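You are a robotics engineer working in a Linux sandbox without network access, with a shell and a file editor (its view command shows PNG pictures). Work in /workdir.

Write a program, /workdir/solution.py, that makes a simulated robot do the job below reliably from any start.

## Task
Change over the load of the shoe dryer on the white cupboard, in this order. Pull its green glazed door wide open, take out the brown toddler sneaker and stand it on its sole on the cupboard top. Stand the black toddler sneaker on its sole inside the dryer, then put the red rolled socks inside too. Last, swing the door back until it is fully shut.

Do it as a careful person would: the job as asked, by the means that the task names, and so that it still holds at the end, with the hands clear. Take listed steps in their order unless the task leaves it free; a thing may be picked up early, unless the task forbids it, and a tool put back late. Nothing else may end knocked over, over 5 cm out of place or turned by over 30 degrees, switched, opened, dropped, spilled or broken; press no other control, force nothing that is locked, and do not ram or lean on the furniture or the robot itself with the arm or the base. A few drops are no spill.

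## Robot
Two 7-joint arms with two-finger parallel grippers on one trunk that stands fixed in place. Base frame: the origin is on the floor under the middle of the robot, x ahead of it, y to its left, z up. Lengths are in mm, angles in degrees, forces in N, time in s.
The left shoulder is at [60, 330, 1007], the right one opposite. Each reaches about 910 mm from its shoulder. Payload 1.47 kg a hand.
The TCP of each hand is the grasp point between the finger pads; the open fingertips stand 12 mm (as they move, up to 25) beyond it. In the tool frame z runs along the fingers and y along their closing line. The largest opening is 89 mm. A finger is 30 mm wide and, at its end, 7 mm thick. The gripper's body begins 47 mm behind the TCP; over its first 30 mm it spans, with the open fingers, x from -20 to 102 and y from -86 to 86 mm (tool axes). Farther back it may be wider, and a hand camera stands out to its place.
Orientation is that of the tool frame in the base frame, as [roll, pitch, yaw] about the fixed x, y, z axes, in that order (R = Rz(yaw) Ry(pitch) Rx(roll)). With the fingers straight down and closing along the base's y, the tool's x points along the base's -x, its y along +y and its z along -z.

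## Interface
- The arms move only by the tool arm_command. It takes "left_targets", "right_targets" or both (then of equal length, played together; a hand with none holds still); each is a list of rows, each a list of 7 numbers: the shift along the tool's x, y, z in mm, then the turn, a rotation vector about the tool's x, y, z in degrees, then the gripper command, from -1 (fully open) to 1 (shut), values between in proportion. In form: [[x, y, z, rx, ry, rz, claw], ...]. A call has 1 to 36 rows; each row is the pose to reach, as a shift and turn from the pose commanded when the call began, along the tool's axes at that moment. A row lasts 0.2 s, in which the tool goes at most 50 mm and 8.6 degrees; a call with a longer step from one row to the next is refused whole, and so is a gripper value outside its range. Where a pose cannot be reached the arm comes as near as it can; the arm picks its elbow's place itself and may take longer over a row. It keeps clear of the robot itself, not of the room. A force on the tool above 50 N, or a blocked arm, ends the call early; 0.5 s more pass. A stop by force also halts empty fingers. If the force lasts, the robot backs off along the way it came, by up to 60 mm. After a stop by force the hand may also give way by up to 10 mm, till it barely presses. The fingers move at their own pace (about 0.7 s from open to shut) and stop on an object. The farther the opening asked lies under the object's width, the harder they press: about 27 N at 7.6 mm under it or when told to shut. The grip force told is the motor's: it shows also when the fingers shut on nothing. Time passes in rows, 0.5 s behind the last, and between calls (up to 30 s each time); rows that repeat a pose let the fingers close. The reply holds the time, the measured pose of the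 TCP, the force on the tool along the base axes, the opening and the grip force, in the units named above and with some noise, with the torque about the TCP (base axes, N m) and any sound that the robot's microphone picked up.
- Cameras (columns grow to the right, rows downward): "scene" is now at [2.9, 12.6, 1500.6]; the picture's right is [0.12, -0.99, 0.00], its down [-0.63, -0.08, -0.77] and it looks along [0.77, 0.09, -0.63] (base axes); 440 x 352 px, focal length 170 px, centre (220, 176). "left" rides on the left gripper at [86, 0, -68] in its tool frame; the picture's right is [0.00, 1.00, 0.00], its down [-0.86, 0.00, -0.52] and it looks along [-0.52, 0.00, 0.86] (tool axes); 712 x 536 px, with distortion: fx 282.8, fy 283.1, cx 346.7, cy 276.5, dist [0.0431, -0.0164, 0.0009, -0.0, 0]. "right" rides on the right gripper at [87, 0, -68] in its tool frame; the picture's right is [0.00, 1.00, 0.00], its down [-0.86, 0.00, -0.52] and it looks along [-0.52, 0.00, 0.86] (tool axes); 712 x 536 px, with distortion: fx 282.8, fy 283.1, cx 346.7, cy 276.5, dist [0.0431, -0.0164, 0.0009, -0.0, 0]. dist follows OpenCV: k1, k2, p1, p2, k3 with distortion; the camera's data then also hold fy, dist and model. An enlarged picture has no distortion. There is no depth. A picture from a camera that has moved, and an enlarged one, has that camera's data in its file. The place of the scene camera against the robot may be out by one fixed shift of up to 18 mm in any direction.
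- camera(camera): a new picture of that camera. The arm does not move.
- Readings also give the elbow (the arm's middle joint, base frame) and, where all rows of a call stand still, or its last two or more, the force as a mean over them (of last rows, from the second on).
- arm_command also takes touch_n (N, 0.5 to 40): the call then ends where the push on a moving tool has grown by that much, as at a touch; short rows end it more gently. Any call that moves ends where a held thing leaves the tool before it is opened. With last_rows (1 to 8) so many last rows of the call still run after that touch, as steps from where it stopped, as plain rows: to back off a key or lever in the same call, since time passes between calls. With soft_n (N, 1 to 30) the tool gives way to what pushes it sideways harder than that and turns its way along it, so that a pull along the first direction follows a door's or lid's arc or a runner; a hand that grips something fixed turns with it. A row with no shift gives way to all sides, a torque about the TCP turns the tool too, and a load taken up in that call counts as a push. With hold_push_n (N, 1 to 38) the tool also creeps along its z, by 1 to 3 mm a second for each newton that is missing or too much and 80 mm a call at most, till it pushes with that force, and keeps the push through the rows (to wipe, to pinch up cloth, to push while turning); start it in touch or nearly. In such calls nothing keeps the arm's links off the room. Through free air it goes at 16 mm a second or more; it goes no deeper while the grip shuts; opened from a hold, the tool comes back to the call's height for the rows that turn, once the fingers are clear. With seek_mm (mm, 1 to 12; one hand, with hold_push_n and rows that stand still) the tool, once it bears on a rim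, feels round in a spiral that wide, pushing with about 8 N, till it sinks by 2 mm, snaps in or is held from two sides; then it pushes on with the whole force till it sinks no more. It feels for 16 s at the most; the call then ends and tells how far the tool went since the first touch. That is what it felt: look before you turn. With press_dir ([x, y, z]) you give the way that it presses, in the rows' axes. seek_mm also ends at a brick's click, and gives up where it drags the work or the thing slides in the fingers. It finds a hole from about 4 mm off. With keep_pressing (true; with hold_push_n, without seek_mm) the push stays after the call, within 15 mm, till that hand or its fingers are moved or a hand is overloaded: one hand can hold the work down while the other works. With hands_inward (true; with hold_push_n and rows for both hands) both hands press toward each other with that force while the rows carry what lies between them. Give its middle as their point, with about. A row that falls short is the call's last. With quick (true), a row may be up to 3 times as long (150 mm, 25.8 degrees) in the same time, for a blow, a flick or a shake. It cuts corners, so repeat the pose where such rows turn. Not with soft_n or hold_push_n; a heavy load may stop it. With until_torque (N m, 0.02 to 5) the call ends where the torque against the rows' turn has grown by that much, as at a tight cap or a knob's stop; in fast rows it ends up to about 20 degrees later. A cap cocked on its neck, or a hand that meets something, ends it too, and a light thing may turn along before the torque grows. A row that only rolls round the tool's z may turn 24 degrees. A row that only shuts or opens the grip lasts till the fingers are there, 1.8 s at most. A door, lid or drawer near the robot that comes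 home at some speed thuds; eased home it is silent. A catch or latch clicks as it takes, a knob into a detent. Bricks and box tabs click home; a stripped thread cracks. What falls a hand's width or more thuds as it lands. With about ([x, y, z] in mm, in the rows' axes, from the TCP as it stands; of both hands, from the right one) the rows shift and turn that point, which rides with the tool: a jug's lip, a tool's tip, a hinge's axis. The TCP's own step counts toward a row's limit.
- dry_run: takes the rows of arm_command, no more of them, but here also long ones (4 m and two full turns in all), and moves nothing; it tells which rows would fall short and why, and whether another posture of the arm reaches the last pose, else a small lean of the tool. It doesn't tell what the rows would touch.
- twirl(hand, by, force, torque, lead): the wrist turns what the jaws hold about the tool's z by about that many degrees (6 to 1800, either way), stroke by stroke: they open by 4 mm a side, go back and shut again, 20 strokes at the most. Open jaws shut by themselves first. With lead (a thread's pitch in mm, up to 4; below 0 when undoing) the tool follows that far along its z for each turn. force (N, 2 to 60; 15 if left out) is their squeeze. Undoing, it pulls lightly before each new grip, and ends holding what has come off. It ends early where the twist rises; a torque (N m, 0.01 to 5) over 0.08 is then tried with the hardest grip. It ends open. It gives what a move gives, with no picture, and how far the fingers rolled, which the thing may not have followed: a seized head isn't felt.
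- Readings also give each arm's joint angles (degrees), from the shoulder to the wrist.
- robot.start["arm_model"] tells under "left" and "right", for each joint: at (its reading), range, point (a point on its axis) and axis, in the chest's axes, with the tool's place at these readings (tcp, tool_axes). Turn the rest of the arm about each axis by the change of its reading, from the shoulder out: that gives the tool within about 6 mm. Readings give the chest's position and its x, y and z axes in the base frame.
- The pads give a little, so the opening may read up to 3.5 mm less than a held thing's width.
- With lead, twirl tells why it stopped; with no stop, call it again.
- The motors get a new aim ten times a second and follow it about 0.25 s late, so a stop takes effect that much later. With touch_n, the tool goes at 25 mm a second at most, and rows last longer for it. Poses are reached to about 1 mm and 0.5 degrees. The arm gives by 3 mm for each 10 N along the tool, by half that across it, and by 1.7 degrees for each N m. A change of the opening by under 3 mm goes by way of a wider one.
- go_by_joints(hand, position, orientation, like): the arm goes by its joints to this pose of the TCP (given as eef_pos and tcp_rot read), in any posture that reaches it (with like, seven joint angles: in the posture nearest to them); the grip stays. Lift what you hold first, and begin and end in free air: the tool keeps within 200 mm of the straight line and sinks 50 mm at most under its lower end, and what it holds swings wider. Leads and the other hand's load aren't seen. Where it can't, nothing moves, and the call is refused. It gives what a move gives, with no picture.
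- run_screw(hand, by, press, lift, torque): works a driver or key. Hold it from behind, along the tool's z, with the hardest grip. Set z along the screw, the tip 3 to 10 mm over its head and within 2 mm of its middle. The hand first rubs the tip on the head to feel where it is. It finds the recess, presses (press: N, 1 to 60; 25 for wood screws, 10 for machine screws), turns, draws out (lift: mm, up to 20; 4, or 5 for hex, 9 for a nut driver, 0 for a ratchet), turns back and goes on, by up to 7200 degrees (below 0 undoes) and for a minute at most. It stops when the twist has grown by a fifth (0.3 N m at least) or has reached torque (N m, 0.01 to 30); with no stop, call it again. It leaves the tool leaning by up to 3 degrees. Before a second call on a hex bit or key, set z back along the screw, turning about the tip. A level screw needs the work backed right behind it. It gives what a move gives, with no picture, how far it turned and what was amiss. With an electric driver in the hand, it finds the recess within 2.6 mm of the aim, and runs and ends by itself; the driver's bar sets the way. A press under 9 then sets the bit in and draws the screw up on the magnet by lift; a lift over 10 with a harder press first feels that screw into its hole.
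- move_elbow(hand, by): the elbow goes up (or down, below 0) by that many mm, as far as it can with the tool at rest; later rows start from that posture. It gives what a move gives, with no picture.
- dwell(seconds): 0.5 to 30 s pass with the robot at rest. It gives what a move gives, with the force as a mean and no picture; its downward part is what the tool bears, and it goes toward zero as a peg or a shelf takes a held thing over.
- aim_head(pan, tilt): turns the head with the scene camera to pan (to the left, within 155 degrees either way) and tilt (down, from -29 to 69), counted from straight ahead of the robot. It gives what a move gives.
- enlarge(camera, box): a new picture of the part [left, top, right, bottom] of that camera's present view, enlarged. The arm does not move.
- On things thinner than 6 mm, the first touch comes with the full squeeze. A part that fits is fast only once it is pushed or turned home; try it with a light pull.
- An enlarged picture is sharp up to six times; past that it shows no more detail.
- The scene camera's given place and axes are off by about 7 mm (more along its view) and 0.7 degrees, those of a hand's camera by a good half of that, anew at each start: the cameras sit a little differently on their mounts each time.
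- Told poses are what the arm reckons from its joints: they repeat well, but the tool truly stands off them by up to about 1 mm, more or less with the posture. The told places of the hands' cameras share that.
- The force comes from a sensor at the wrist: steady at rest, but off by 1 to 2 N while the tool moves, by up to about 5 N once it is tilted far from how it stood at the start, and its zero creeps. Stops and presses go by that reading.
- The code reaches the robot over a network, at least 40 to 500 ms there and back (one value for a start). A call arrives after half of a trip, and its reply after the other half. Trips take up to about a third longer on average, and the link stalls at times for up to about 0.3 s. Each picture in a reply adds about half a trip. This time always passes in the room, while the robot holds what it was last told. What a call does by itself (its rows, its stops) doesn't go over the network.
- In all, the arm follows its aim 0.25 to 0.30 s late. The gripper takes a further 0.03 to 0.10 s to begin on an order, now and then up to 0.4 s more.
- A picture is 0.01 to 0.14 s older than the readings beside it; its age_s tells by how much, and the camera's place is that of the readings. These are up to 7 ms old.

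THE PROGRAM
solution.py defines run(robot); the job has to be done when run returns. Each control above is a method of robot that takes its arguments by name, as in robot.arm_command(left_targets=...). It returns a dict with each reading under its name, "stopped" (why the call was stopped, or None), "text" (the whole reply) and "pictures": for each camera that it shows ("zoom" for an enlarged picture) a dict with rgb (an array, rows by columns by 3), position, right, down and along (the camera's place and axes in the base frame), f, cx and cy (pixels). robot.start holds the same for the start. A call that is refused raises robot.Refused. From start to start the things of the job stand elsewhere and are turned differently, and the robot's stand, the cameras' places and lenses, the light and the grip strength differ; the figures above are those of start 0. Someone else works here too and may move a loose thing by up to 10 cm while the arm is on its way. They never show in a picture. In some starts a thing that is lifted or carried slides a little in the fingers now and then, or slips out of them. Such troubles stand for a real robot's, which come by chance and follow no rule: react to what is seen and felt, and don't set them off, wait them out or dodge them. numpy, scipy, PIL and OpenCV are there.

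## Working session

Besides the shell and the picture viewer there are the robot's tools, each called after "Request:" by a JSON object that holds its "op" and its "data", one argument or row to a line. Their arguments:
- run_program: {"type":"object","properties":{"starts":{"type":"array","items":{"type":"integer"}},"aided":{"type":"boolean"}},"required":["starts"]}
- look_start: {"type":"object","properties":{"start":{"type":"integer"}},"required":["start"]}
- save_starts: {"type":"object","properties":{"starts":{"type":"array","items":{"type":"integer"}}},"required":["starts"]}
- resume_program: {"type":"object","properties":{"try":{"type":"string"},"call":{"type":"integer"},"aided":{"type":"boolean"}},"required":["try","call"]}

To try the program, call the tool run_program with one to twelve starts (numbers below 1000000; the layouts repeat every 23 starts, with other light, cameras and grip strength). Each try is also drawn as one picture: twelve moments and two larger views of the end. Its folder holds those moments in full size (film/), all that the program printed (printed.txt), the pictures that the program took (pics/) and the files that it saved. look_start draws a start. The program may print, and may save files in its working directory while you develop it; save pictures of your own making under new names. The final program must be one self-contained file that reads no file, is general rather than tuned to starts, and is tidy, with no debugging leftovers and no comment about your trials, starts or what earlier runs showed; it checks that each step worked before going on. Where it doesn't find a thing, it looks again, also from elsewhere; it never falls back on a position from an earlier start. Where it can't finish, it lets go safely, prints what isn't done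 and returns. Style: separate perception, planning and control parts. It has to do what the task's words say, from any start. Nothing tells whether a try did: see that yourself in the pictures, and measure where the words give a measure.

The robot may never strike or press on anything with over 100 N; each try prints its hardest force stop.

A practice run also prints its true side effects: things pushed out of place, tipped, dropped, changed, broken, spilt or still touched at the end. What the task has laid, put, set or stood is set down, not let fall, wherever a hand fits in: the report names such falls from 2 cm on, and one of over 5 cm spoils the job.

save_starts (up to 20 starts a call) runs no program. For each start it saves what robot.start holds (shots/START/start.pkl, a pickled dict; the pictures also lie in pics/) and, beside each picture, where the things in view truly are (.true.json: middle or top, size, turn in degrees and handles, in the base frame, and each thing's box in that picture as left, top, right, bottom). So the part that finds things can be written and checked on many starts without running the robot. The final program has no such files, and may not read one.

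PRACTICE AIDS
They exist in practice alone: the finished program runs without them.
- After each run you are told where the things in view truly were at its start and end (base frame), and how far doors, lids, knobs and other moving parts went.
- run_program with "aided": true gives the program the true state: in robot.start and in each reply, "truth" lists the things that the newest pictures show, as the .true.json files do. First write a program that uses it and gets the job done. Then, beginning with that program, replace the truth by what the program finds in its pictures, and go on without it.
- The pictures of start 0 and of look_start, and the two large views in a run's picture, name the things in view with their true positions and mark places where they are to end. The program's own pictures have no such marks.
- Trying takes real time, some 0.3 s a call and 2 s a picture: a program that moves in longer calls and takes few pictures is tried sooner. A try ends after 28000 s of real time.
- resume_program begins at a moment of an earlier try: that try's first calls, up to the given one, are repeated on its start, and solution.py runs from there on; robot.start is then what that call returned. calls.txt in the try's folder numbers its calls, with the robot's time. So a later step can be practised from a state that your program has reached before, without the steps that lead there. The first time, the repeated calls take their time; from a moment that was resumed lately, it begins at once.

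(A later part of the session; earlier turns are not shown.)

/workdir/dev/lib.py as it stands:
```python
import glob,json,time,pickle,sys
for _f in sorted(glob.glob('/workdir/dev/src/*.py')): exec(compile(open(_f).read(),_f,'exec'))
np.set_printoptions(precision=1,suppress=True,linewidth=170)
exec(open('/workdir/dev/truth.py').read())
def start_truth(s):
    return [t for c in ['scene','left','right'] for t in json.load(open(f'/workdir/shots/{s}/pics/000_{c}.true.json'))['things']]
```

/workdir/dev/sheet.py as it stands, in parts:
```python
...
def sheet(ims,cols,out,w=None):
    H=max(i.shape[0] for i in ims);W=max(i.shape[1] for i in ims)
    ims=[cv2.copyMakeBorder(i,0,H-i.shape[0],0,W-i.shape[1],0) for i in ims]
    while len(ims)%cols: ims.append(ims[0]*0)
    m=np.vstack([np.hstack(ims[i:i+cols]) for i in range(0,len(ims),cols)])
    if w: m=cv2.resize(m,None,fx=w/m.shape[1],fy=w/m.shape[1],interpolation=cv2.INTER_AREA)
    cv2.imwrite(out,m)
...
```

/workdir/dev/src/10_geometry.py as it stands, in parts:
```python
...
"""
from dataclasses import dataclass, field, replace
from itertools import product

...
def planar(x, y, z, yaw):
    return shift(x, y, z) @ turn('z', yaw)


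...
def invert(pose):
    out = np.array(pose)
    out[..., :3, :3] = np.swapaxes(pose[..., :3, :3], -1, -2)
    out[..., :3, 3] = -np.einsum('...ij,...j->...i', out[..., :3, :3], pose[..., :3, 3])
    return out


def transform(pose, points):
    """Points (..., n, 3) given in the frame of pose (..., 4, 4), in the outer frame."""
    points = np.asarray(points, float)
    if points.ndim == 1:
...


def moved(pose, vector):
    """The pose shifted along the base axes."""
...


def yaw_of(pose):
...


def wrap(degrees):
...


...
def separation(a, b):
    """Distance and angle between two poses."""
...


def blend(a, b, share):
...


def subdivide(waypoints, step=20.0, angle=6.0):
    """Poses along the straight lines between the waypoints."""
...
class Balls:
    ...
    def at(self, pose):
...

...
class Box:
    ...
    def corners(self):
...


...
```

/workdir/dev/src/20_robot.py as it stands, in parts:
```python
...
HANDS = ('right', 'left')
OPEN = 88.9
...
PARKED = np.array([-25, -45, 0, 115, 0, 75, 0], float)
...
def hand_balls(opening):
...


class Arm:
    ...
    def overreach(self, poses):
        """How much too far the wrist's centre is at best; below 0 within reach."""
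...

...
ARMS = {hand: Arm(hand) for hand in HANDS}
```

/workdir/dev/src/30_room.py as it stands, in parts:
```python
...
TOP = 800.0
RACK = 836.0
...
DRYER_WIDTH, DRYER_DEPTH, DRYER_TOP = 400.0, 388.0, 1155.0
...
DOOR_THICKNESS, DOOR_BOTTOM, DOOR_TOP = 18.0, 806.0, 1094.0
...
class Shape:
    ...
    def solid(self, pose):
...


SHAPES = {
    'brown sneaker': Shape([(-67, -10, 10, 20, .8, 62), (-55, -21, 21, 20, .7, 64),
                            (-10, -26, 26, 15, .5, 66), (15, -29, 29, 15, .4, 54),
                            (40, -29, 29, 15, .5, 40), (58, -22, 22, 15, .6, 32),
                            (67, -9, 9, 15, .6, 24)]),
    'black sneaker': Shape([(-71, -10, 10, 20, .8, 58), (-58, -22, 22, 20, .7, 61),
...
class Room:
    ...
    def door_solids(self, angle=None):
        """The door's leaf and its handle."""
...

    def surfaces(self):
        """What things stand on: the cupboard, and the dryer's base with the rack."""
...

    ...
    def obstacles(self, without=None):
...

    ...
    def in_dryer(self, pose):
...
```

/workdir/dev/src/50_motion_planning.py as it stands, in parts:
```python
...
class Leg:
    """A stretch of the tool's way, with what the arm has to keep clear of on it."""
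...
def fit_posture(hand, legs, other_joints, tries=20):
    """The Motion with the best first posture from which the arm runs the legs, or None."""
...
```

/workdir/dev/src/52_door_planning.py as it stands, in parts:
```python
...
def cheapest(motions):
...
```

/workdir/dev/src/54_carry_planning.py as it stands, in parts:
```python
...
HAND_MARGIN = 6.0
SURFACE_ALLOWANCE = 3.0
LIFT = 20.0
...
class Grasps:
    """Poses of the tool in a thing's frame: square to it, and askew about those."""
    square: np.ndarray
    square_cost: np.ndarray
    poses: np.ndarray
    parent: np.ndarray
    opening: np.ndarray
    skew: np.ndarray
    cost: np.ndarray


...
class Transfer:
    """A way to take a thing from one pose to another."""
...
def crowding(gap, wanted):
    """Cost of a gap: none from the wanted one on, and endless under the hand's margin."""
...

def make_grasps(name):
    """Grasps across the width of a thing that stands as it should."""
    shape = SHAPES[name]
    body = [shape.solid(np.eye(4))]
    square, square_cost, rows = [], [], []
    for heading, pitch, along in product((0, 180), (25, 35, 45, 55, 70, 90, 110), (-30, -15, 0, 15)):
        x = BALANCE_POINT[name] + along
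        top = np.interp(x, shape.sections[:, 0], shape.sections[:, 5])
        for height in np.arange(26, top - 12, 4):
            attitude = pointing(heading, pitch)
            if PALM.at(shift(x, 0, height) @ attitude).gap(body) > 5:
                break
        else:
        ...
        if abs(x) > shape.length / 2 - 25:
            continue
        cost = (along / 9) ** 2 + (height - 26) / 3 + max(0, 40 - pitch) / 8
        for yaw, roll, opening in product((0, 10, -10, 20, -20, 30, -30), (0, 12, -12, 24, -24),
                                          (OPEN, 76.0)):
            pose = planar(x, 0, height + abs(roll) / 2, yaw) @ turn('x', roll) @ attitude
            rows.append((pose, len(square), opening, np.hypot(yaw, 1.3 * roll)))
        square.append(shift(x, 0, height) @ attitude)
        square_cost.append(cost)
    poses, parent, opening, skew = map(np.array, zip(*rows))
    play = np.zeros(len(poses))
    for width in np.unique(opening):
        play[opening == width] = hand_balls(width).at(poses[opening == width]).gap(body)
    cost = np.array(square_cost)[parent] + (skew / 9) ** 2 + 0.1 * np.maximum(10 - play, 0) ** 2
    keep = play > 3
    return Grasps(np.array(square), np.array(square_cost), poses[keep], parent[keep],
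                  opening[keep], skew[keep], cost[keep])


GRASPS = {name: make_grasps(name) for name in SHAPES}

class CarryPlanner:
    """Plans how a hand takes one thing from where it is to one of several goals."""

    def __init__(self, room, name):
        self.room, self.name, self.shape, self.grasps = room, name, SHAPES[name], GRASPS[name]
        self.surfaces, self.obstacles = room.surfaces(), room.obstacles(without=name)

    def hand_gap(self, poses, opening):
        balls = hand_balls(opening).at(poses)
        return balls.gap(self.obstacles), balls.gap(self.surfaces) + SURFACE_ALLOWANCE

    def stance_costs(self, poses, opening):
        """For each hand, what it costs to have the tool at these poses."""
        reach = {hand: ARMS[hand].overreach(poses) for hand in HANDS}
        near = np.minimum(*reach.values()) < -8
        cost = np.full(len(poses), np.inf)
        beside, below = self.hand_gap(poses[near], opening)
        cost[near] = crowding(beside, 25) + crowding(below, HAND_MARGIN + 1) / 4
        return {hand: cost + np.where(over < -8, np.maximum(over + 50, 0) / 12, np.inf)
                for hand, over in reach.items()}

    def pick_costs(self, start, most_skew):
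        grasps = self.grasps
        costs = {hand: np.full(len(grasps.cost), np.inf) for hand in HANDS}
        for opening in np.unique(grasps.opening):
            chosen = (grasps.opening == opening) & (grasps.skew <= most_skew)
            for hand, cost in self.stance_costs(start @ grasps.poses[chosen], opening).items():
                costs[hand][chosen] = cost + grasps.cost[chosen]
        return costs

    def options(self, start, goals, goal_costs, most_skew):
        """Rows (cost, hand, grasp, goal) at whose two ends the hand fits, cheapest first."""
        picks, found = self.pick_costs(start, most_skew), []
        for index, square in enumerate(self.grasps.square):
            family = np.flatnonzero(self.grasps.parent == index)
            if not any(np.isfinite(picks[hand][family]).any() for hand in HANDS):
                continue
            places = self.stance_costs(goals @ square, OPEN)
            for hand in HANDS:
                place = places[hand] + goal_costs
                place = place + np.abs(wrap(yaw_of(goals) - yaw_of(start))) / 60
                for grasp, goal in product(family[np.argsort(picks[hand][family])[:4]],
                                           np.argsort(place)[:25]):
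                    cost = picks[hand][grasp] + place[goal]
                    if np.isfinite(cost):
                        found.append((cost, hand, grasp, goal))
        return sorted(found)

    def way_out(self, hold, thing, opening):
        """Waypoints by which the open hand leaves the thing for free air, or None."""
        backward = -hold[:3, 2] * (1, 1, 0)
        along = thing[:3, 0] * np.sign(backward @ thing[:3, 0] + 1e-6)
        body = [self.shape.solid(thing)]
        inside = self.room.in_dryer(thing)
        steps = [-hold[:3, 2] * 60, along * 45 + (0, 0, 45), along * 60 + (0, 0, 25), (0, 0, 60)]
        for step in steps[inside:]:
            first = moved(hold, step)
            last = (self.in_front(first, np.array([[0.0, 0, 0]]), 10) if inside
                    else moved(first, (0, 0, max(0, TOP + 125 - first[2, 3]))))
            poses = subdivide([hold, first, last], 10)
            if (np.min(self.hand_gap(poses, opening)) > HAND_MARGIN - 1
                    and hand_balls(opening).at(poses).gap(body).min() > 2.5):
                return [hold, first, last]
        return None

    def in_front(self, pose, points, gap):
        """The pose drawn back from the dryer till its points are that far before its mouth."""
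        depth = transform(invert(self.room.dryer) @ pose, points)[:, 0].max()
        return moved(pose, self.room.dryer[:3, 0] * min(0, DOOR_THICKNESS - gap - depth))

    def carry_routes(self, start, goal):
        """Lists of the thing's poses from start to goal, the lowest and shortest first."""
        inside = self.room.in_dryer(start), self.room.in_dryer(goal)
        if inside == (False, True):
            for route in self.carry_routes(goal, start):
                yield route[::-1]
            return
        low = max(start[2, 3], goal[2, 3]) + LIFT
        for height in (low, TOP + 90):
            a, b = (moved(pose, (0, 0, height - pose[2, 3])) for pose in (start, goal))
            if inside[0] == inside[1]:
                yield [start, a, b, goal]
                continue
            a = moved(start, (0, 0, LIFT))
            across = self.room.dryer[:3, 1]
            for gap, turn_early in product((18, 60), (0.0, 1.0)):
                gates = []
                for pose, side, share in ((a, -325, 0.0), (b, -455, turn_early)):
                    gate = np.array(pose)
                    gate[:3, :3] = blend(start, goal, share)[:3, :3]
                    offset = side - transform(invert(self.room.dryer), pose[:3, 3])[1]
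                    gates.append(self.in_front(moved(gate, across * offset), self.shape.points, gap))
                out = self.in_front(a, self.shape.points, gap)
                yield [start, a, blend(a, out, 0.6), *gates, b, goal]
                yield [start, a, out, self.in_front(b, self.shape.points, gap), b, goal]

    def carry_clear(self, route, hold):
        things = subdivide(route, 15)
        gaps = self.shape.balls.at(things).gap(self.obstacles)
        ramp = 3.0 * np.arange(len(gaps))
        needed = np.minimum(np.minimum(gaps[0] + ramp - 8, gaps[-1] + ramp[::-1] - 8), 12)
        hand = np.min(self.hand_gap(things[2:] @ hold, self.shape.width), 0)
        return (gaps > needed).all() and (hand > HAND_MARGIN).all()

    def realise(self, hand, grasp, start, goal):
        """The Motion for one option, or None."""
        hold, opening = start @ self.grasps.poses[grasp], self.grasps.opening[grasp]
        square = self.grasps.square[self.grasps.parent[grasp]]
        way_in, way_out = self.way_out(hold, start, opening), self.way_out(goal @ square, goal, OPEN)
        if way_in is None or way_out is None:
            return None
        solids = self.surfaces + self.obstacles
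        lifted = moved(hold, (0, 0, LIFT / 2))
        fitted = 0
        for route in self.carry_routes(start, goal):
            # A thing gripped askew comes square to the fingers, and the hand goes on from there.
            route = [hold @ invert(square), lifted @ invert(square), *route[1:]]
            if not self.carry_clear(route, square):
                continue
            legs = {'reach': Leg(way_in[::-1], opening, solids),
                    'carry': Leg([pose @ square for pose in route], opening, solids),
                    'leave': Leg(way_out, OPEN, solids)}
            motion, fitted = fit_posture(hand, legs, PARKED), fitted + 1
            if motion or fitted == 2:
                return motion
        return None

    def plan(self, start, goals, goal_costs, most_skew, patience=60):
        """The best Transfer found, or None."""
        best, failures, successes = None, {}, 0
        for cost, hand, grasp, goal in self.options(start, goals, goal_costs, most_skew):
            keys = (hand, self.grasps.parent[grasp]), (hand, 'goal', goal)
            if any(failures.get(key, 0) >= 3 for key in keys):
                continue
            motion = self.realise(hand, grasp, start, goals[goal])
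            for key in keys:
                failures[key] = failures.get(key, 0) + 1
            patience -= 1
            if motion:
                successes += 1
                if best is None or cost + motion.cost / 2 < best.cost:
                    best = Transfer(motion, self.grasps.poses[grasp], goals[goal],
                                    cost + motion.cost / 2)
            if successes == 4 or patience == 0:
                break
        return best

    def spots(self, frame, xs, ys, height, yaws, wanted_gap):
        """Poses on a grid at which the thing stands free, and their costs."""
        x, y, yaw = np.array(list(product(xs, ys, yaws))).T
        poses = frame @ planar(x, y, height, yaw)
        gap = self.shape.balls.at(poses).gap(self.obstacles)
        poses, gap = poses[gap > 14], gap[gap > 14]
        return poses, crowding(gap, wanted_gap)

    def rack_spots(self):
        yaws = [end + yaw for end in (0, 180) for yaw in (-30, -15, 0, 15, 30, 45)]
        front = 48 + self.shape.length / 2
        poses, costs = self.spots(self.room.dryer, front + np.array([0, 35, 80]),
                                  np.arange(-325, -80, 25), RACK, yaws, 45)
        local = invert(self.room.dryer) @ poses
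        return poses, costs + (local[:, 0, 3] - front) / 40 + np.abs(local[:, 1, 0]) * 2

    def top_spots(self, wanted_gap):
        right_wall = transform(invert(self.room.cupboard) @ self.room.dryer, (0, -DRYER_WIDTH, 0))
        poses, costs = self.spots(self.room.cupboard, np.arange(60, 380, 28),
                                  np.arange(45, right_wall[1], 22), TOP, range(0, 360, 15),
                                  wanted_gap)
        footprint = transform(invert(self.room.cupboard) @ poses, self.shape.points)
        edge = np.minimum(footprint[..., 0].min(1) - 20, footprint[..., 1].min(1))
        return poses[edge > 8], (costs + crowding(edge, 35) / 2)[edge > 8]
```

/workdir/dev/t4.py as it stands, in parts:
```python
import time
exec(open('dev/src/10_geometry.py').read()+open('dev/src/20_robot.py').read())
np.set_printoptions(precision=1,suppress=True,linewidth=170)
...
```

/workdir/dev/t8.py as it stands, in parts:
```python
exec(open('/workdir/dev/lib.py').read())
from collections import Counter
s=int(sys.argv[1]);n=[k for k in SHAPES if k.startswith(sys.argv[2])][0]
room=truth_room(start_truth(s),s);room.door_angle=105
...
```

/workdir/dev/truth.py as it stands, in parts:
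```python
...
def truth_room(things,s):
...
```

```bash
cd /workdir/dev; python3 - <<'E'
p='src/54_carry_planning.py';s=open(p).read()
head=s[:s.index('class CarryPlanner:')]
head=head.replace("""    square_cost: np.ndarray
    poses""","""    flat: np.ndarray
    poses""")
head=head.replace("""    \"\"\"Poses of the tool in a thing's frame: square to it, and askew about those.\"\"\"""",
"""    \"\"\"Poses of the tool in a thing's frame: square to it, and askew about those parents.

    The flat ones among the square grasps fit under the dryer's ceiling.
    \"\"\"""")
head=head.replace("square, square_cost, rows = [], [], []","square, square_cost, flat, rows = [], [], [], []")
head=head.replace("        square_cost.append(cost)\n","        square_cost.append(cost)\n        flat.append(pitch <= 55)\n")
head=head.replace("Grasps(np.array(square), np.array(square_cost), poses[keep]","Grasps(np.array(square), np.array(flat), poses[keep]")
body='''class CarryPlanner:
    """Plans how a hand takes one thing from where it is to one of several goals."""

    def __init__(self, room, name):
        self.room, self.start = room, room.things[name]
        self.shape, self.grasps = SHAPES[name], GRASPS[name]
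        self.surfaces, self.obstacles = room.surfaces(), room.obstacles(without=name)
        self.solids = self.surfaces + self.obstacles
        self.known_ways = {}

    def hand_gap(self, poses, opening):
        balls = hand_balls(opening).at(poses)
        return balls.gap(self.obstacles), balls.gap(self.surfaces) + SURFACE_ALLOWANCE

    def stance_costs(self, poses, opening):
        """For each hand, what it costs to have the tool at these poses."""
        reach = {hand: ARMS[hand].overreach(poses) for hand in HANDS}
        near = np.minimum(*reach.values()) < -8
        cost = np.full(len(poses), np.inf)
        beside, below = self.hand_gap(poses[near], opening)
        cost[near] = crowding(beside, 25) + crowding(below, HAND_MARGIN + 1) / 4
        return {hand: cost + np.where(over < -8, np.maximum(over + 50, 0) / 8, np.inf)
                for hand, over in reach.items()}

    def pick_costs(self, most_skew):
        grasps = self.grasps
        costs = {hand: np.full(len(grasps.cost), np.inf) for hand in HANDS}
        for opening in np.unique(grasps.opening):
            chosen = (grasps.opening == opening) & (grasps.skew <= most_skew)
            for hand, cost in self.stance_costs(self.start @ grasps.poses[chosen], opening).items():
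                costs[hand][chosen] = cost + grasps.cost[chosen]
        return costs

    def options(self, goals, goal_costs, most_skew):
        """Rows (cost, hand, grasp, goal) at whose two ends the hand fits, cheapest first."""
        picks, found = self.pick_costs(most_skew), []
        needs_flat = self.room.in_dryer(self.start) or self.room.in_dryer(goals[0])
        goal_costs = goal_costs + np.abs(wrap(yaw_of(goals) - yaw_of(self.start))) / 60
        for index in np.flatnonzero(self.grasps.flat | (not needs_flat)):
            family = np.flatnonzero(self.grasps.parent == index)
            if not any(np.isfinite(picks[hand][family]).any() for hand in HANDS):
                continue
            places = self.stance_costs(goals @ self.grasps.square[index], OPEN)
            for hand in HANDS:
                place = places[hand] + goal_costs
                for grasp, goal in product(family[np.argsort(picks[hand][family])[:5]],
                                           varied(goals, place, 12)):
                    found.append((picks[hand][grasp] + place[goal], hand, grasp, goal))
        return sorted(row for row in found if np.isfinite(row[0]))

    def way_out(self, hand, hold, thing, opening):
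        """Waypoints by which the open hand leaves the thing for free air, or None."""
        key = hand, hold.tobytes(), opening
        if key not in self.known_ways:
            way = self._clear_way_out(hold, thing, opening)
            fits = way and fit_posture(hand, {'out': Leg(way, opening, self.solids)}, PARKED, 10)
            self.known_ways[key] = way if fits else None
        return self.known_ways[key]

    def _clear_way_out(self, hold, thing, opening):
        backward = -hold[:3, 2] * (1, 1, 0)
        along = thing[:3, 0] * np.sign(backward @ thing[:3, 0] + 1e-6)
        body = [self.shape.solid(thing)]
        inside = self.room.in_dryer(thing)
        steps = [-hold[:3, 2] * 60, along * 45 + (0, 0, 45), along * 60 + (0, 0, 25), (0, 0, 60)]
        for step in steps[inside:]:
            first = moved(hold, step)
            last = (self.in_front(first, np.zeros((1, 3)), 10) if inside
                    else moved(first, (0, 0, max(0, TOP + 125 - first[2, 3]))))
            poses = subdivide([hold, first, last], 10)
            if (np.min(self.hand_gap(poses, opening)) > HAND_MARGIN - 1
                    and hand_balls(opening).at(poses).gap(body).min() > 2.5):
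                return [hold, first, last]
        return None

    def in_front(self, pose, points, gap):
        """The pose drawn back from the dryer till its points are that far before its mouth."""
        depth = transform(invert(self.room.dryer) @ pose, points)[:, 0].max()
        return moved(pose, self.room.dryer[:3, 0] * min(0, DOOR_THICKNESS - gap - depth))

    def routes_on_top(self, start, goal):
        for height in (LIFT, 90):
            yield [start, moved(start, (0, 0, height)), moved(goal, (0, 0, height)), goal]

    def routes_out(self, inner, outer):
        """Poses of the thing from the rack round the dryer's corner to the cupboard top."""
        across = self.room.dryer[:3, 1]
        raised = moved(inner, (0, 0, LIFT))
        for height, gap, early in product((RACK + LIFT, TOP + 90), (20, 60), (0.0, 0.5, 1.0)):
            above = moved(outer, (0, 0, height - outer[2, 3]))
            gates = []
            for pose, side, share in ((raised, -335, 0.0), (above, -450, early)):
                gate = np.array(pose)
                gate[:3, :3] = blend(inner, outer, share)[:3, :3]
                offset = side - transform(invert(self.room.dryer), pose[:3, 3])[1]
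                gates.append(self.in_front(moved(gate, across * offset), self.shape.points, gap))
            drawn = self.in_front(raised, self.shape.points, gap)
            beside = self.in_front(above, self.shape.points, gap)
            yield [inner, raised, blend(raised, drawn, 0.6), *gates, above, outer]
            yield [inner, raised, blend(raised, drawn, 0.6), *gates, beside, above, outer]

    def routes(self, start, goal):
        """Lists of the thing's poses from start to goal, the lowest and shortest first."""
        inside = self.room.in_dryer(start), self.room.in_dryer(goal)
        if inside == (True, False):
            return self.routes_out(start, goal)
        if inside == (False, True):
            return (route[::-1] for route in self.routes_out(goal, start))
        return self.routes_on_top(start, goal)

    def route_clear(self, hand, route, hold):
        things = subdivide(route, 15)
        if ARMS[hand].overreach(things @ hold).max() > -4:
            return False
        gaps = self.shape.balls.at(things).gap(self.obstacles)
        ramp = 3.0 * np.arange(len(gaps))
        needed = np.minimum(np.minimum(gaps[0] + ramp - 8, gaps[-1] + ramp[::-1] - 8), 12)
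        return ((gaps > needed).all()
                and np.min(self.hand_gap(things[2:] @ hold, self.shape.width)) > HAND_MARGIN)

    def realise(self, hand, grasp, goal, way_in, way_out):
        """The Motion for one option, or None. A thing gripped askew comes square to the fingers."""
        square, opening = self.grasps.square[self.grasps.parent[grasp]], self.grasps.opening[grasp]
        routes = self.routes(way_in[0] @ invert(square), goal)
        for route in islice((r for r in routes if self.route_clear(hand, r, square)), 2):
            legs = {'reach': Leg(way_in[::-1], opening, self.solids),
                    'carry': Leg([pose @ square for pose in route], opening, self.solids),
                    'leave': Leg(way_out, OPEN, self.solids)}
            motion = fit_posture(hand, legs, PARKED)
            if motion:
                return motion
        return None

    def plan(self, goals, goal_costs, most_skew, most_cost=np.inf, patience=25):
        """The best Transfer found, or None."""
        found, tried = [], Counter()
        for cost, hand, grasp, index in self.options(goals, goal_costs, most_skew):
            if cost > most_cost or len(found) == 3 or tried.total() >= 2 * patience:
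                break
            parent, goal = self.grasps.parent[grasp], goals[index]
            keys = (hand, 'grasp', parent), (hand, 'goal', index)
            if any(tried[key] >= 3 for key in keys):
                continue
            way_in = self.way_out(hand, self.start @ self.grasps.poses[grasp], self.start,
                                  self.grasps.opening[grasp])
            way_out = way_in and self.way_out(hand, goal @ self.grasps.square[parent], goal, OPEN)
            if way_out:
                tried.update(keys)
                motion = self.realise(hand, grasp, goal, way_in, way_out)
                if motion:
                    found.append(Transfer(motion, self.grasps.square[parent], goal,
                                          cost + motion.cost / 2))
        return cheapest(found)

    def spots(self, frame, xs, ys, height, yaws, wanted_gap):
        """Poses on a grid at which the thing stands free, and their costs."""
        x, y, yaw = np.array(list(product(xs, ys, yaws))).T
        poses = frame @ planar(x, y, height, yaw)
        gap = self.shape.balls.at(poses).gap(self.obstacles)
        poses, gap = poses[gap > 14], gap[gap > 14]
        return poses, crowding(gap, wanted_gap)

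    def rack_spots(self):
        yaws = [end + yaw for end in (0, 180) for yaw in (-30, -15, 0, 15, 30, 45)]
        front = 48 + self.shape.length / 2
        poses, costs = self.spots(self.room.dryer, front + np.array([0, 35, 80]),
                                  np.arange(-325, -80, 25), RACK, yaws, 45)
        local = invert(self.room.dryer) @ poses
        return poses, costs + (local[:, 0, 3] - front) / 40 + np.abs(local[:, 1, 0]) * 2

    def top_spots(self, wanted_gap):
        right_wall = transform(invert(self.room.cupboard) @ self.room.dryer, (0, -DRYER_WIDTH, 0))
        poses, costs = self.spots(self.room.cupboard, np.arange(60, 380, 28),
                                  np.arange(45, right_wall[1], 22), TOP, range(0, 360, 15),
                                  wanted_gap)
        footprint = transform(invert(self.room.cupboard) @ poses, self.shape.points)
        edge = np.minimum(footprint[..., 0].min(1) - 20, footprint[..., 1].min(1))
        return poses[edge > 8], (costs + crowding(edge, 35) / 2)[edge > 8]
'''
varied='''def varied(poses, costs, count):
    """Indices of cheap poses that differ from each other."""
    costs, chosen = np.array(costs), []
    while len(chosen) < count and np.isfinite(costs.min()):
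        chosen.append(costs.argmin())
        best = poses[chosen[-1]]
        apart = np.linalg.norm(poses[:, :3, 3] - best[:3, 3], axis=1)
        costs[apart + 1.5 * np.abs(wrap(yaw_of(poses) - yaw_of(best))) < 40] = np.inf
    return chosen


'''
head=head.replace('def make_grasps(name):',varied+'def make_grasps(name):')
open(p,'w').write(head+body)
p='src/10_geometry.py';s=open(p).read()
s=s.replace("from dataclasses import","from collections import Counter\nfrom dataclasses import").replace("import product","import islice, product")
open(p,'w').write(s)
E
python3 --version
cat > t7.py <<'E'
exec(open('/workdir/dev/lib.py').read())
def d(room,T):
    if T is None: return 'NONE'
    z=T.hold[:3,2];g=invert(room.dryer)@T.goal
    sk=separation(invert(T.start)@T.motion.legs['reach'].waypoints[-1],T.hold)[1]
    return f"{T.motion.hand[0]} c{T.cost:.0f} x{T.hold[0,3]:.0f} h{T.hold[2,3]:.0f} p{np.degrees(np.arctan2(-z[2],z[0])):.0f} sk{sk:.0f} w{T.motion.legs['reach'].opening:.0f} ->({g[0,3]:.0f},{g[1,3]:.0f},{yaw_of(g):.0f})"
if __name__=='__main__':
  for s in map(int,sys.argv[1:]) if len(sys.argv)>1 else range(23):
    room=truth_room(start_truth(s),s);room.door_angle=105;t=time.time();out=[]
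    for n in SHAPES:
        P=CarryPlanner(room,n)
        goals,c=P.top_spots(70) if n[:2]=='br' else P.rack_spots()
        if n[:2]=='bl': c=c+np.abs((invert(room.dryer)@goals)[:,1,3]+125)/25
        T=P.plan(goals,c,21)
        if T: T.start=room.things[n]
        out.append(d(room,T))
        if T and n[:2]!='br': room.things[n]=T.goal
        else: del room.things[n]
    print(s,' | '.join(out),round(time.time()-t),flush=True)
E
export OMP_NUM_THREADS=1 OPENBLAS_NUM_THREADS=1
(timeout 560 python3 t7.py 0 1 2 3 4 5 6 7 8 9 10 11 > o1.txt 2>&1 &  timeout 560 python3 t7.py 12 13 14 15 16 17 18 19 20 21 22 > o2.txt 2>&1; wait); cat o1.txt o2.txt
```

```text
Python 3.13.15
0 r c27 x-4 h30 p145 sk0 w89 ->(293,-588,-153) | r c34 x11 h26 p135 sk10 w76 ->(119,-125,-165) | r c12 x-15 h26 p25 sk0 w89 ->(91,-250,-0) 6
1 r c21 x11 h26 p145 sk10 w89 ->(199,-483,-157) | r c31 x-19 h46 p45 sk16 w89 ->(119,-150,0) | r c14 x15 h26 p135 sk0 w89 ->(91,-275,180) 9
2 r c21 x-4 h30 p145 sk0 w89 ->(219,-466,-150) | r c24 x-19 h46 p45 sk0 w89 ->(119,-150,15) | r c20 x15 h26 p135 sk16 w89 ->(91,-275,180) 6
3 r c15 x11 h26 p145 sk0 w89 ->(263,-488,-170) | r c26 x-19 h46 p45 sk0 w76 ->(119,-125,15) | r c10 x-15 h26 p45 sk0 w89 ->(91,-275,-0) 4
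4 r c13 x11 h26 p145 sk0 w89 ->(56,-493,-169) | r c12 x-4 h38 p145 sk0 w89 ->(119,-125,180) | r c18 x15 h26 p135 sk16 w89 ->(91,-250,180) 6
5 NONE | r c26 x-19 h46 p45 sk0 w89 ->(119,-175,15) | r c27 x-15 h26 p45 sk0 w89 ->(91,-275,15) 3
6 r c18 x11 h26 p145 sk0 w89 ->(51,-620,165) | r c22 x-19 h46 p45 sk0 w76 ->(119,-175,15) | r c21 x0 h42 p135 sk10 w89 ->(91,-300,165) 3
7 NONE | r c29 x-4 h38 p145 sk0 w89 ->(119,-225,-150) | l c36 x15 h26 p155 sk20 w89 ->(91,-100,-165) 2
8 r c15 x11 h26 p145 sk0 w89 ->(51,-466,-165) | NONE | r c18 x-15 h26 p45 sk0 w89 ->(91,-250,0) 3
9 r c14 x-4 h30 p145 sk0 w89 ->(231,-491,-165) | l c12 x11 h26 p135 sk0 w89 ->(119,-125,180) | r c16 x-15 h26 p45 sk0 w89 ->(91,-250,-0) 7
10 r c18 x11 h26 p145 sk0 w89 ->(23,-532,-135) | NONE | r c11 x-15 h26 p25 sk0 w89 ->(91,-250,0) 3
11 r c14 x11 h26 p145 sk0 w89 ->(-12,-487,155) | r c23 x-19 h46 p45 sk0 w89 ->(119,-175,15) | r c25 x0 h42 p45 sk0 w89 ->(91,-300,-15) 4
12 NONE | r c32 x-19 h46 p45 sk16 w89 ->(119,-150,0) | r c11 x-15 h26 p25 sk0 w89 ->(91,-275,0) 5
13 NONE | l c43 x-34 h38 p25 sk20 w89 ->(119,-125,30) | l c15 x15 h26 p135 sk12 w89 ->(91,-275,180) 3
14 r c23 x11 h26 p145 sk0 w89 ->(275,-576,-120) | r c27 x-19 h46 p45 sk10 w89 ->(119,-150,-15) | r c15 x-15 h26 p35 sk0 w89 ->(91,-300,-15) 6
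15 r c29 x11 h26 p145 sk0 w89 ->(79,-576,-90) | r c24 x11 h26 p135 sk16 w89 ->(119,-150,-165) | r c13 x15 h26 p135 sk0 w89 ->(91,-275,180) 6
16 r c15 x11 h26 p145 sk0 w89 ->(252,-525,-105) | r c23 x11 h30 p145 sk0 w89 ->(119,-125,-135) | r c23 x0 h42 p135 sk10 w89 ->(91,-250,-165) 9
17 r c21 x11 h26 p145 sk10 w89 ->(206,-652,-156) | l c19 x11 h26 p135 sk12 w89 ->(119,-125,180) | r c10 x15 h26 p155 sk0 w89 ->(91,-250,-165) 3
18 l c11 x11 h26 p145 sk0 w89 ->(51,-554,-165) | NONE | r c10 x-15 h26 p45 sk0 w89 ->(91,-275,0) 2
19 r c15 x11 h26 p145 sk0 w89 ->(108,-691,-173) | r c35 x-19 h42 p145 sk20 w89 ->(119,-125,180) | r c10 x15 h26 p155 sk0 w89 ->(91,-250,180) 4
20 r c21 x11 h26 p145 sk0 w89 ->(275,-576,-120) | r c26 x-19 h46 p45 sk0 w76 ->(119,-150,15) | r c14 x15 h26 p145 sk0 w89 ->(91,-275,180) 5
21 NONE | NONE | r c19 x15 h26 p155 sk0 w89 ->(91,-250,-165) 1
22 r c43 x-34 h46 p145 sk0 w89 ->(107,-488,-90) | r c17 x-4 h38 p145 sk0 w76 ->(119,-125,-150) | r c10 x-15 h26 p25 sk0 w89 ->(91,-250,15) 4
```

```bash
cd /workdir/dev; cat > lay.py <<'E'
exec(open('/workdir/dev/lib.py').read())
def draw(room,title='',extra=None,sc=0.33):
    im=np.full((400,440,3),255,np.uint8)
    def px(P): P=np.array(P)[...,:2]; return np.int32(np.stack([ (650-P[...,1])*sc, (1250-P[...,0])*sc],-1))
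    def poly(P,c,t=1): cv2.polylines(im,[cv2.convexHull(px(P))],True,c,t,cv2.LINE_AA)
    poly(room.surfaces()[0].corners(),(150,150,150));poly(room.surfaces()[1].corners(),(0,0,0));poly(room.door_solids(104)[0].corners(),(0,160,0))
    for n,p in room.things.items():
        c={'br':(0,120,220),'bl':(0,0,0),'re':(0,0,255)}[n[:2]]
        poly(transform(p,SHAPES[n].points),c,2);cv2.line(im,tuple(px(p[:3,3])),tuple(px(transform(p,(70,0,0)))),c,1)
    for y in(-330,330): cv2.circle(im,tuple(px((60,y))),int(715*sc),(255,180,120),1,cv2.LINE_AA);cv2.circle(im,tuple(px((60,y))),3,(255,0,0),-1)
    if extra: extra(im,px,poly)
    cv2.putText(im,title,(5,385),0,.6,(0,0,0),1)
    return im
if __name__=='__main__':
    ims=[draw(truth_room(start_truth(s),s),str(s)) for s in range(23)]+[np.full((400,440,3),255,np.uint8)]
    for k in range(2):
        cv2.imwrite(f'lay{k}.png',np.vstack([np.hstack(ims[12*k+i:12*k+i+4]) for i in(0,4,8)]))
E
python3 lay.py
```

```text
(no output)
```

View /workdir/dev/lay0.png

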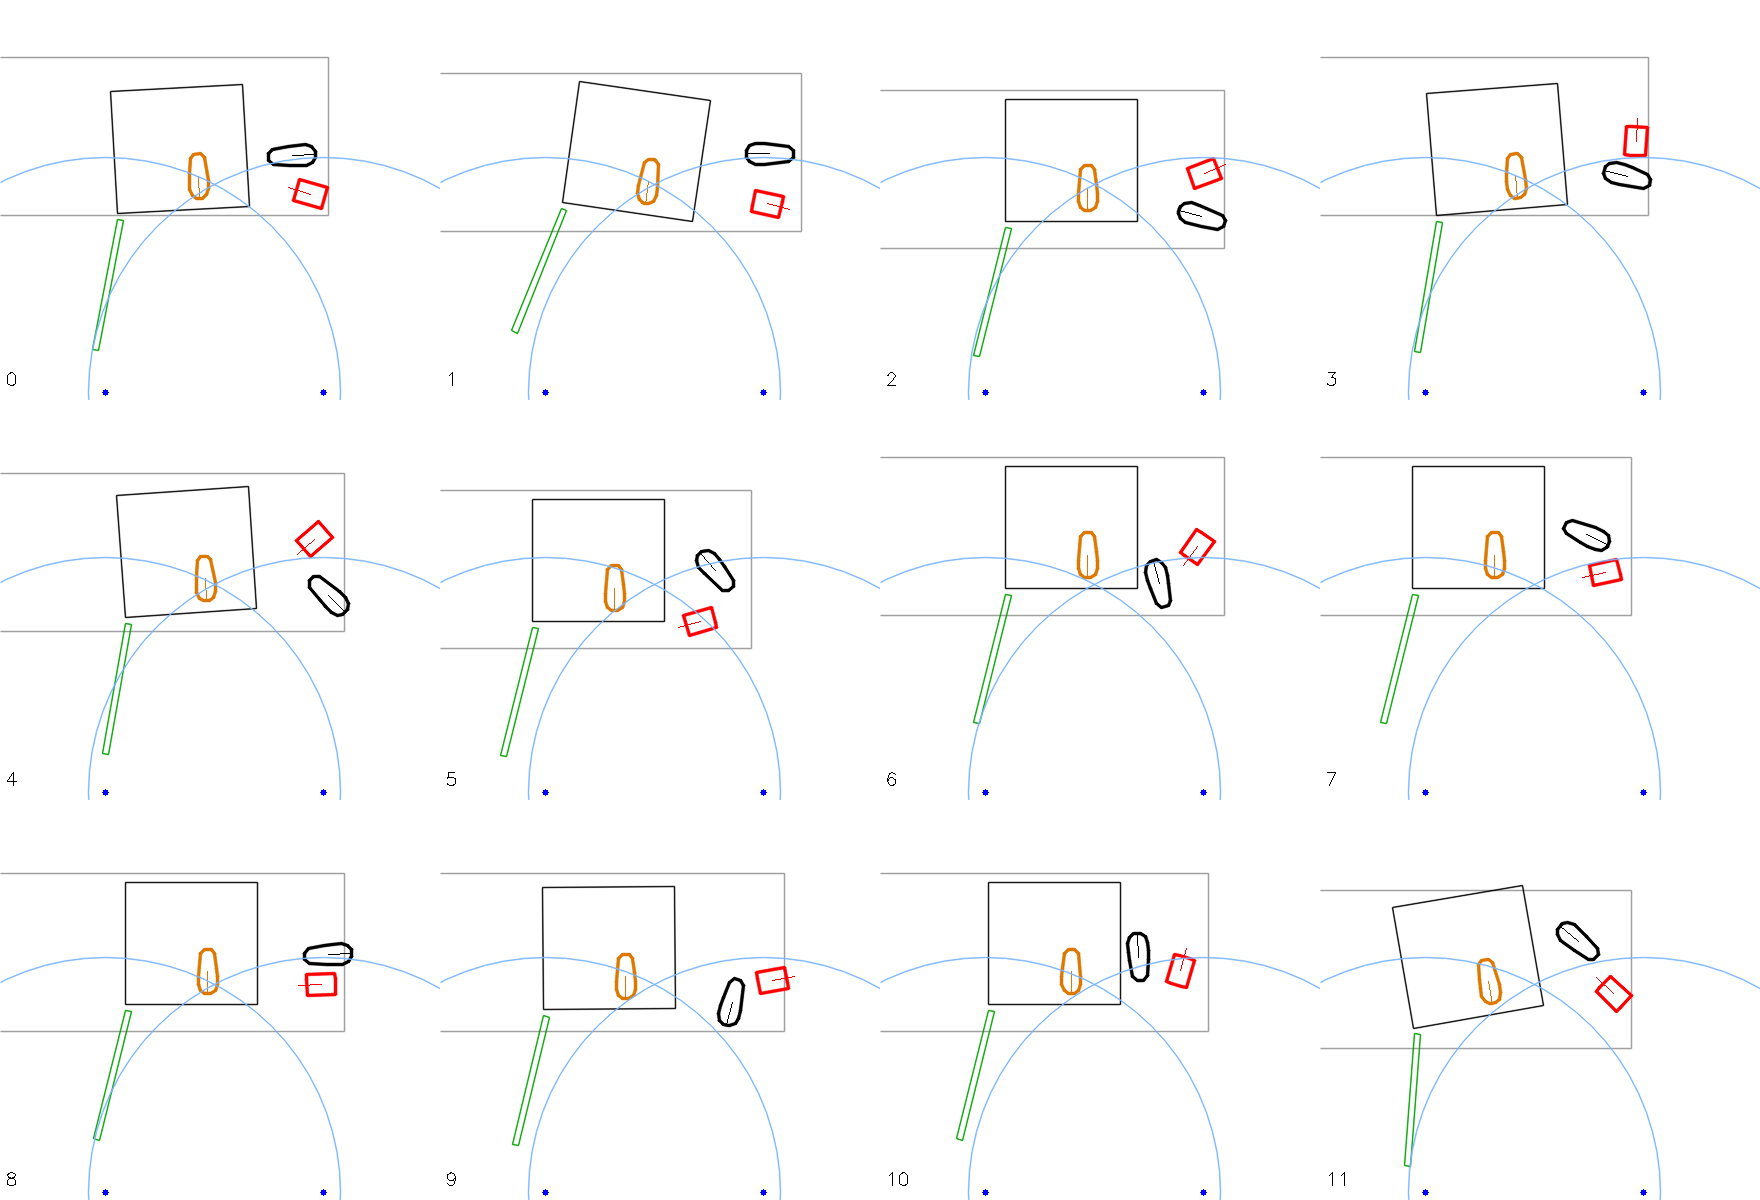

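View /workdir/dev/lay1.png

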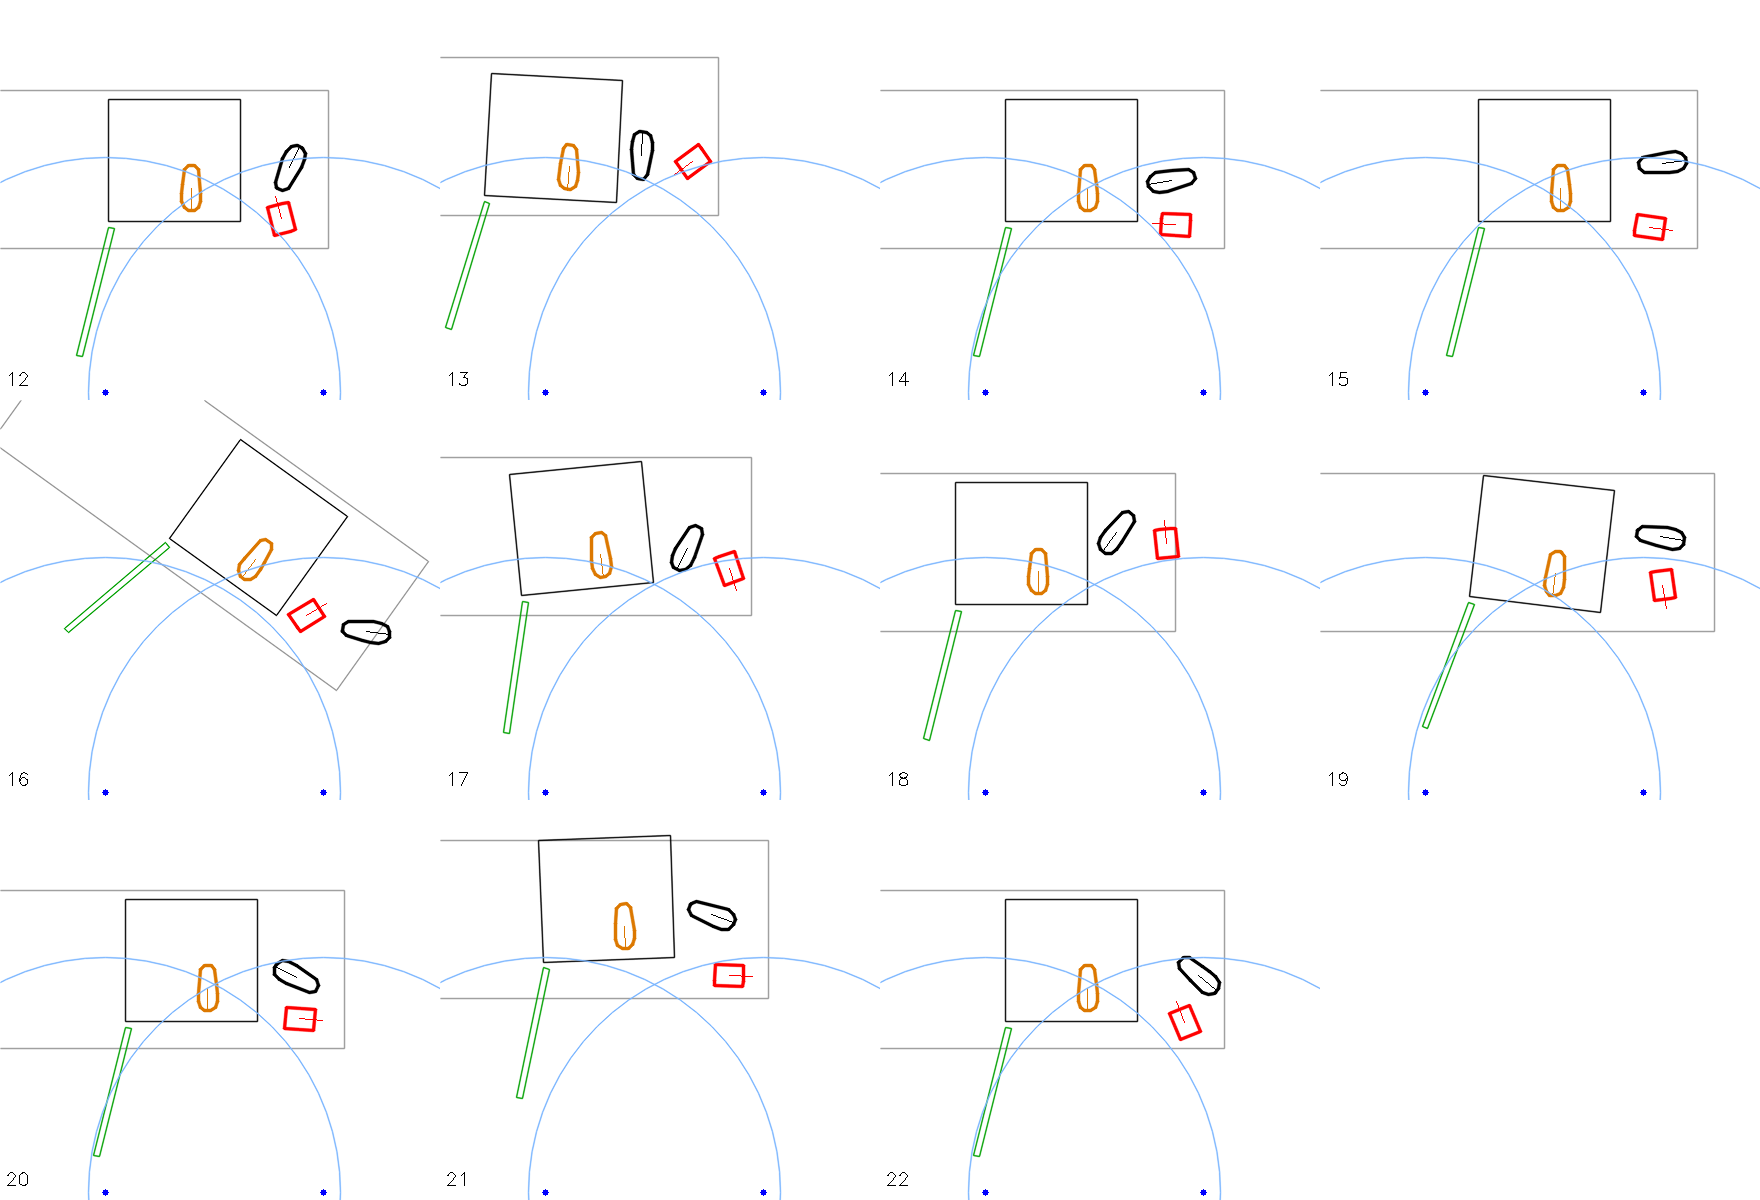

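```bash
cd /workdir/dev; python3 - <<'E'
exec(open('/workdir/dev/lib.py').read())
for s in (8,18,16):
    seen=set()
    for t in start_truth(s):
        if t['name'] in seen: continue
        seen.add(t['name']);print(s,{k:v for k,v in t.items() if k!='box'})
E
cat sheet.py; python3 - <<'E'
import cv2,numpy as np
ims=[]
for s in (8,18,2,3):
    a=cv2.imread(f'/workdir/shots/{s}/pics/000_scene.png');b=cv2.imread(f'/workdir/shots/{s}/pics/000_right.png')
    ims.append(np.hstack([cv2.resize(a[90:270,130:370],(712,536),interpolation=cv2.INTER_CUBIC)]))
cv2.imwrite('/workdir/dev/sheet.png',np.vstack([np.hstack(ims[:2]),np.hstack(ims[2:])]))
E
```

```text
8 {'name': 'shoe dryer door', 'centre': [619.0, 60.0, 953.0], 'handles': [[572.0, -100.0, 955.0]], 'moves': 'turns', 'axis': [0.0, 0.0, -1.0], 'pivot': [612.0, 270.0, 800.0], 'now': 0.0, 'shut_open': [0.0, 110.0]}
8 {'name': 'right toddler suede sneaker', 'centre': [730.0, 20.0, 869.0], 'size': [135.0, 59.0, 66.0], 'yaw': -180.0, 'tilt': 0, 'foot_top_z': [836.0, 902.0]}
8 {'name': 'right toddler mesh sneaker', 'centre': [781.0, -344.0, 835.0], 'size': [143.0, 63.0, 70.0], 'yaw': -86.0, 'tilt': 0, 'foot_top_z': [800.0, 870.0]}
8 {'name': 'shoe dryer', 'top': [790.0, 70.0, 836.0], 'size': [368.0, 320.0], 'yaw': 90.0}
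8 {'name': 'rolled socks', 'centre': [691.0, -323.0, 830.0], 'size': [85.0, 70.0, 59.0], 'yaw': 92.0, 'tilt': 0, 'foot_top_z': [800.0, 859.0]}
8 {'name': 'start button of the shoe dryer', 'centre': [608.0, -80.0, 1128.0], 'handles': [[604.0, -80.0, 1128.0]], 'moves': 'slides', 'axis': [1.0, 0.0, 0.0], 'now': -0.0, 'shut_open': [0.0, 4.0]}
8 {'name': 'shoe brush', 'centre': [673.0, 680.0, 842.0], 'size': [163.0, 63.0, 84.0], 'yaw': -180.0, 'tilt': 0, 'foot_top_z': [800.0, 884.0], 'handles': [[682.0, 680.0, 875.0]]}
8 {'name': 'left kids boot', 'centre': [680.0, 521.0, 857.0], 'size': [190.0, 83.0, 114.0], 'yaw': 176.0, 'tilt': 0, 'foot_top_z': [800.0, 914.0]}
8 {'name': 'shoe proofer bottle trigger', 'centre': [720.0, 800.0, 980.0], 'handles': [[727.0, 800.0, 975.0]], 'moves': 'turns', 'axis': [0.0, 1.0, 0.0], 'pivot': [716.0, 800.0, 1003.0], 'now': -0.0, 'shut_open': [0.0, 20.0]}
8 {'name': 'shoe proofer bottle', 'centre': [690.0, 800.0, 912.0], 'size': [99.0, 52.0, 225.0], 'yaw': -180.0, 'tilt': 0, 'foot_top_z': [800.0, 1025.0]}
8 {'name': 'right kids boot', 'centre': [680.0, 410.0, 857.0], 'size': [190.0, 83.0, 114.0], 'yaw': -180.0, 'tilt': 0, 'foot_top_z': [800.0, 914.0]}
18 {'name': 'shoe dryer door', 'centre': [619.0, 210.0, 953.0], 'handles': [[572.0, 50.0, 955.0]], 'moves': 'turns', 'axis': [0.0, 0.0, -1.0], 'pivot': [612.0, 420.0, 800.0], 'now': 0.0, 'shut_open': [0.0, 110.0]}
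18 {'name': 'right toddler suede sneaker', 'centre': [730.0, 170.0, 869.0], 'size': [135.0, 59.0, 66.0], 'yaw': -180.0, 'tilt': 0, 'foot_top_z': [836.0, 902.0]}
18 {'name': 'shoe-care cupboard top', 'top': [805.0, 400.0, 800.0], 'size': [1290.0, 450.0], 'yaw': -90.0}
18 {'name': 'right toddler mesh sneaker', 'centre': [849.0, -68.0, 835.0], 'size': [143.0, 63.0, 70.0], 'yaw': 143.0, 'tilt': 0, 'foot_top_z': [800.0, 870.0]}
18 {'name': 'shoe dryer', 'top': [790.0, 220.0, 836.0], 'size': [368.0, 320.0], 'yaw': 90.0}
18 {'name': 'rolled socks', 'centre': [816.0, -218.0, 830.0], 'size': [85.0, 70.0, 59.0], 'yaw': 5.0, 'tilt': 0, 'foot_top_z': [800.0, 859.0]}
18 {'name': 'start button of the shoe dryer', 'centre': [607.0, 70.0, 1128.0], 'handles': [[603.0, 70.0, 1128.0]], 'moves': 'slides', 'axis': [1.0, 0.0, 0.0], 'now': -0.0, 'shut_open': [0.0, 4.0]}
16 {'name': 'shoe dryer door', 'centre': [700.0, -27.0, 953.0], 'handles': [[568.0, -129.0, 955.0]], 'moves': 'turns', 'axis': [0.0, 0.0, -1.0], 'pivot': [817.0, 148.0, 800.0], 'now': 0.0, 'shut_open': [0.0, 110.0]}
16 {'name': 'right toddler suede sneaker', 'centre': [766.0, -124.0, 869.0], 'size': [135.0, 59.0, 66.0], 'yaw': 144.0, 'tilt': 0, 'foot_top_z': [836.0, 902.0]}
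16 {'name': 'right toddler mesh sneaker', 'centre': [549.0, -460.0, 835.0], 'size': [143.0, 63.0, 70.0], 'yaw': -98.0, 'tilt': 0, 'foot_top_z': [800.0, 870.0]}
16 {'name': 'shoe dryer', 'top': [844.0, -118.0, 836.0], 'size': [368.0, 320.0], 'yaw': 54.0}
16 {'name': 'rolled socks', 'centre': [597.0, -279.0, 830.0], 'size': [85.0, 70.0, 59.0], 'yaw': -58.0, 'tilt': 0, 'foot_top_z': [800.0, 859.0]}
16 {'name': 'start button of the shoe dryer', 'centre': [609.0, -133.0, 1128.0], 'handles': [[605.0, -131.0, 1128.0]], 'moves': 'slides', 'axis': [0.81, -0.59, 0.0], 'now': -0.0, 'shut_open': [0.0, 4.0]}
import sys,cv2,numpy as np,pickle,glob
def sheet(ims,cols,out,w=None):
    H=max(i.shape[0] for i in ims);W=max(i.shape[1] for i in ims)
    ims=[cv2.copyMakeBorder(i,0,H-i.shape[0],0,W-i.shape[1],0) for i in ims]
    while len(ims)%cols: ims.append(ims[0]*0)
    m=np.vstack([np.hstack(ims[i:i+cols]) for i in range(0,len(ims),cols)])
    if w: m=cv2.resize(m,None,fx=w/m.shape[1],fy=w/m.shape[1],interpolation=cv2.INTER_AREA)
    cv2.imwrite(out,m)
if __name__=='__main__':
    fs=sys.argv[3:];ims=[]
    for f in fs:
        im=pickle.load(open(f,'rb'))['rgb'][:,:,::-1].copy() if f.endswith('pkl') else cv2.imread(f)
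        if im.shape[1]!=712: im=cv2.resize(im,(int(im.shape[1]*536/im.shape[0]),536),interpolation=cv2.INTER_CUBIC)
        cv2.putText(im,f.split('/')[-1][:-4],(5,25),0,0.9,(0,255,255),2);ims.append(im)
    sheet(ims,int(sys.argv[1]),'dev/sheet.png',int(sys.argv[2]))
```

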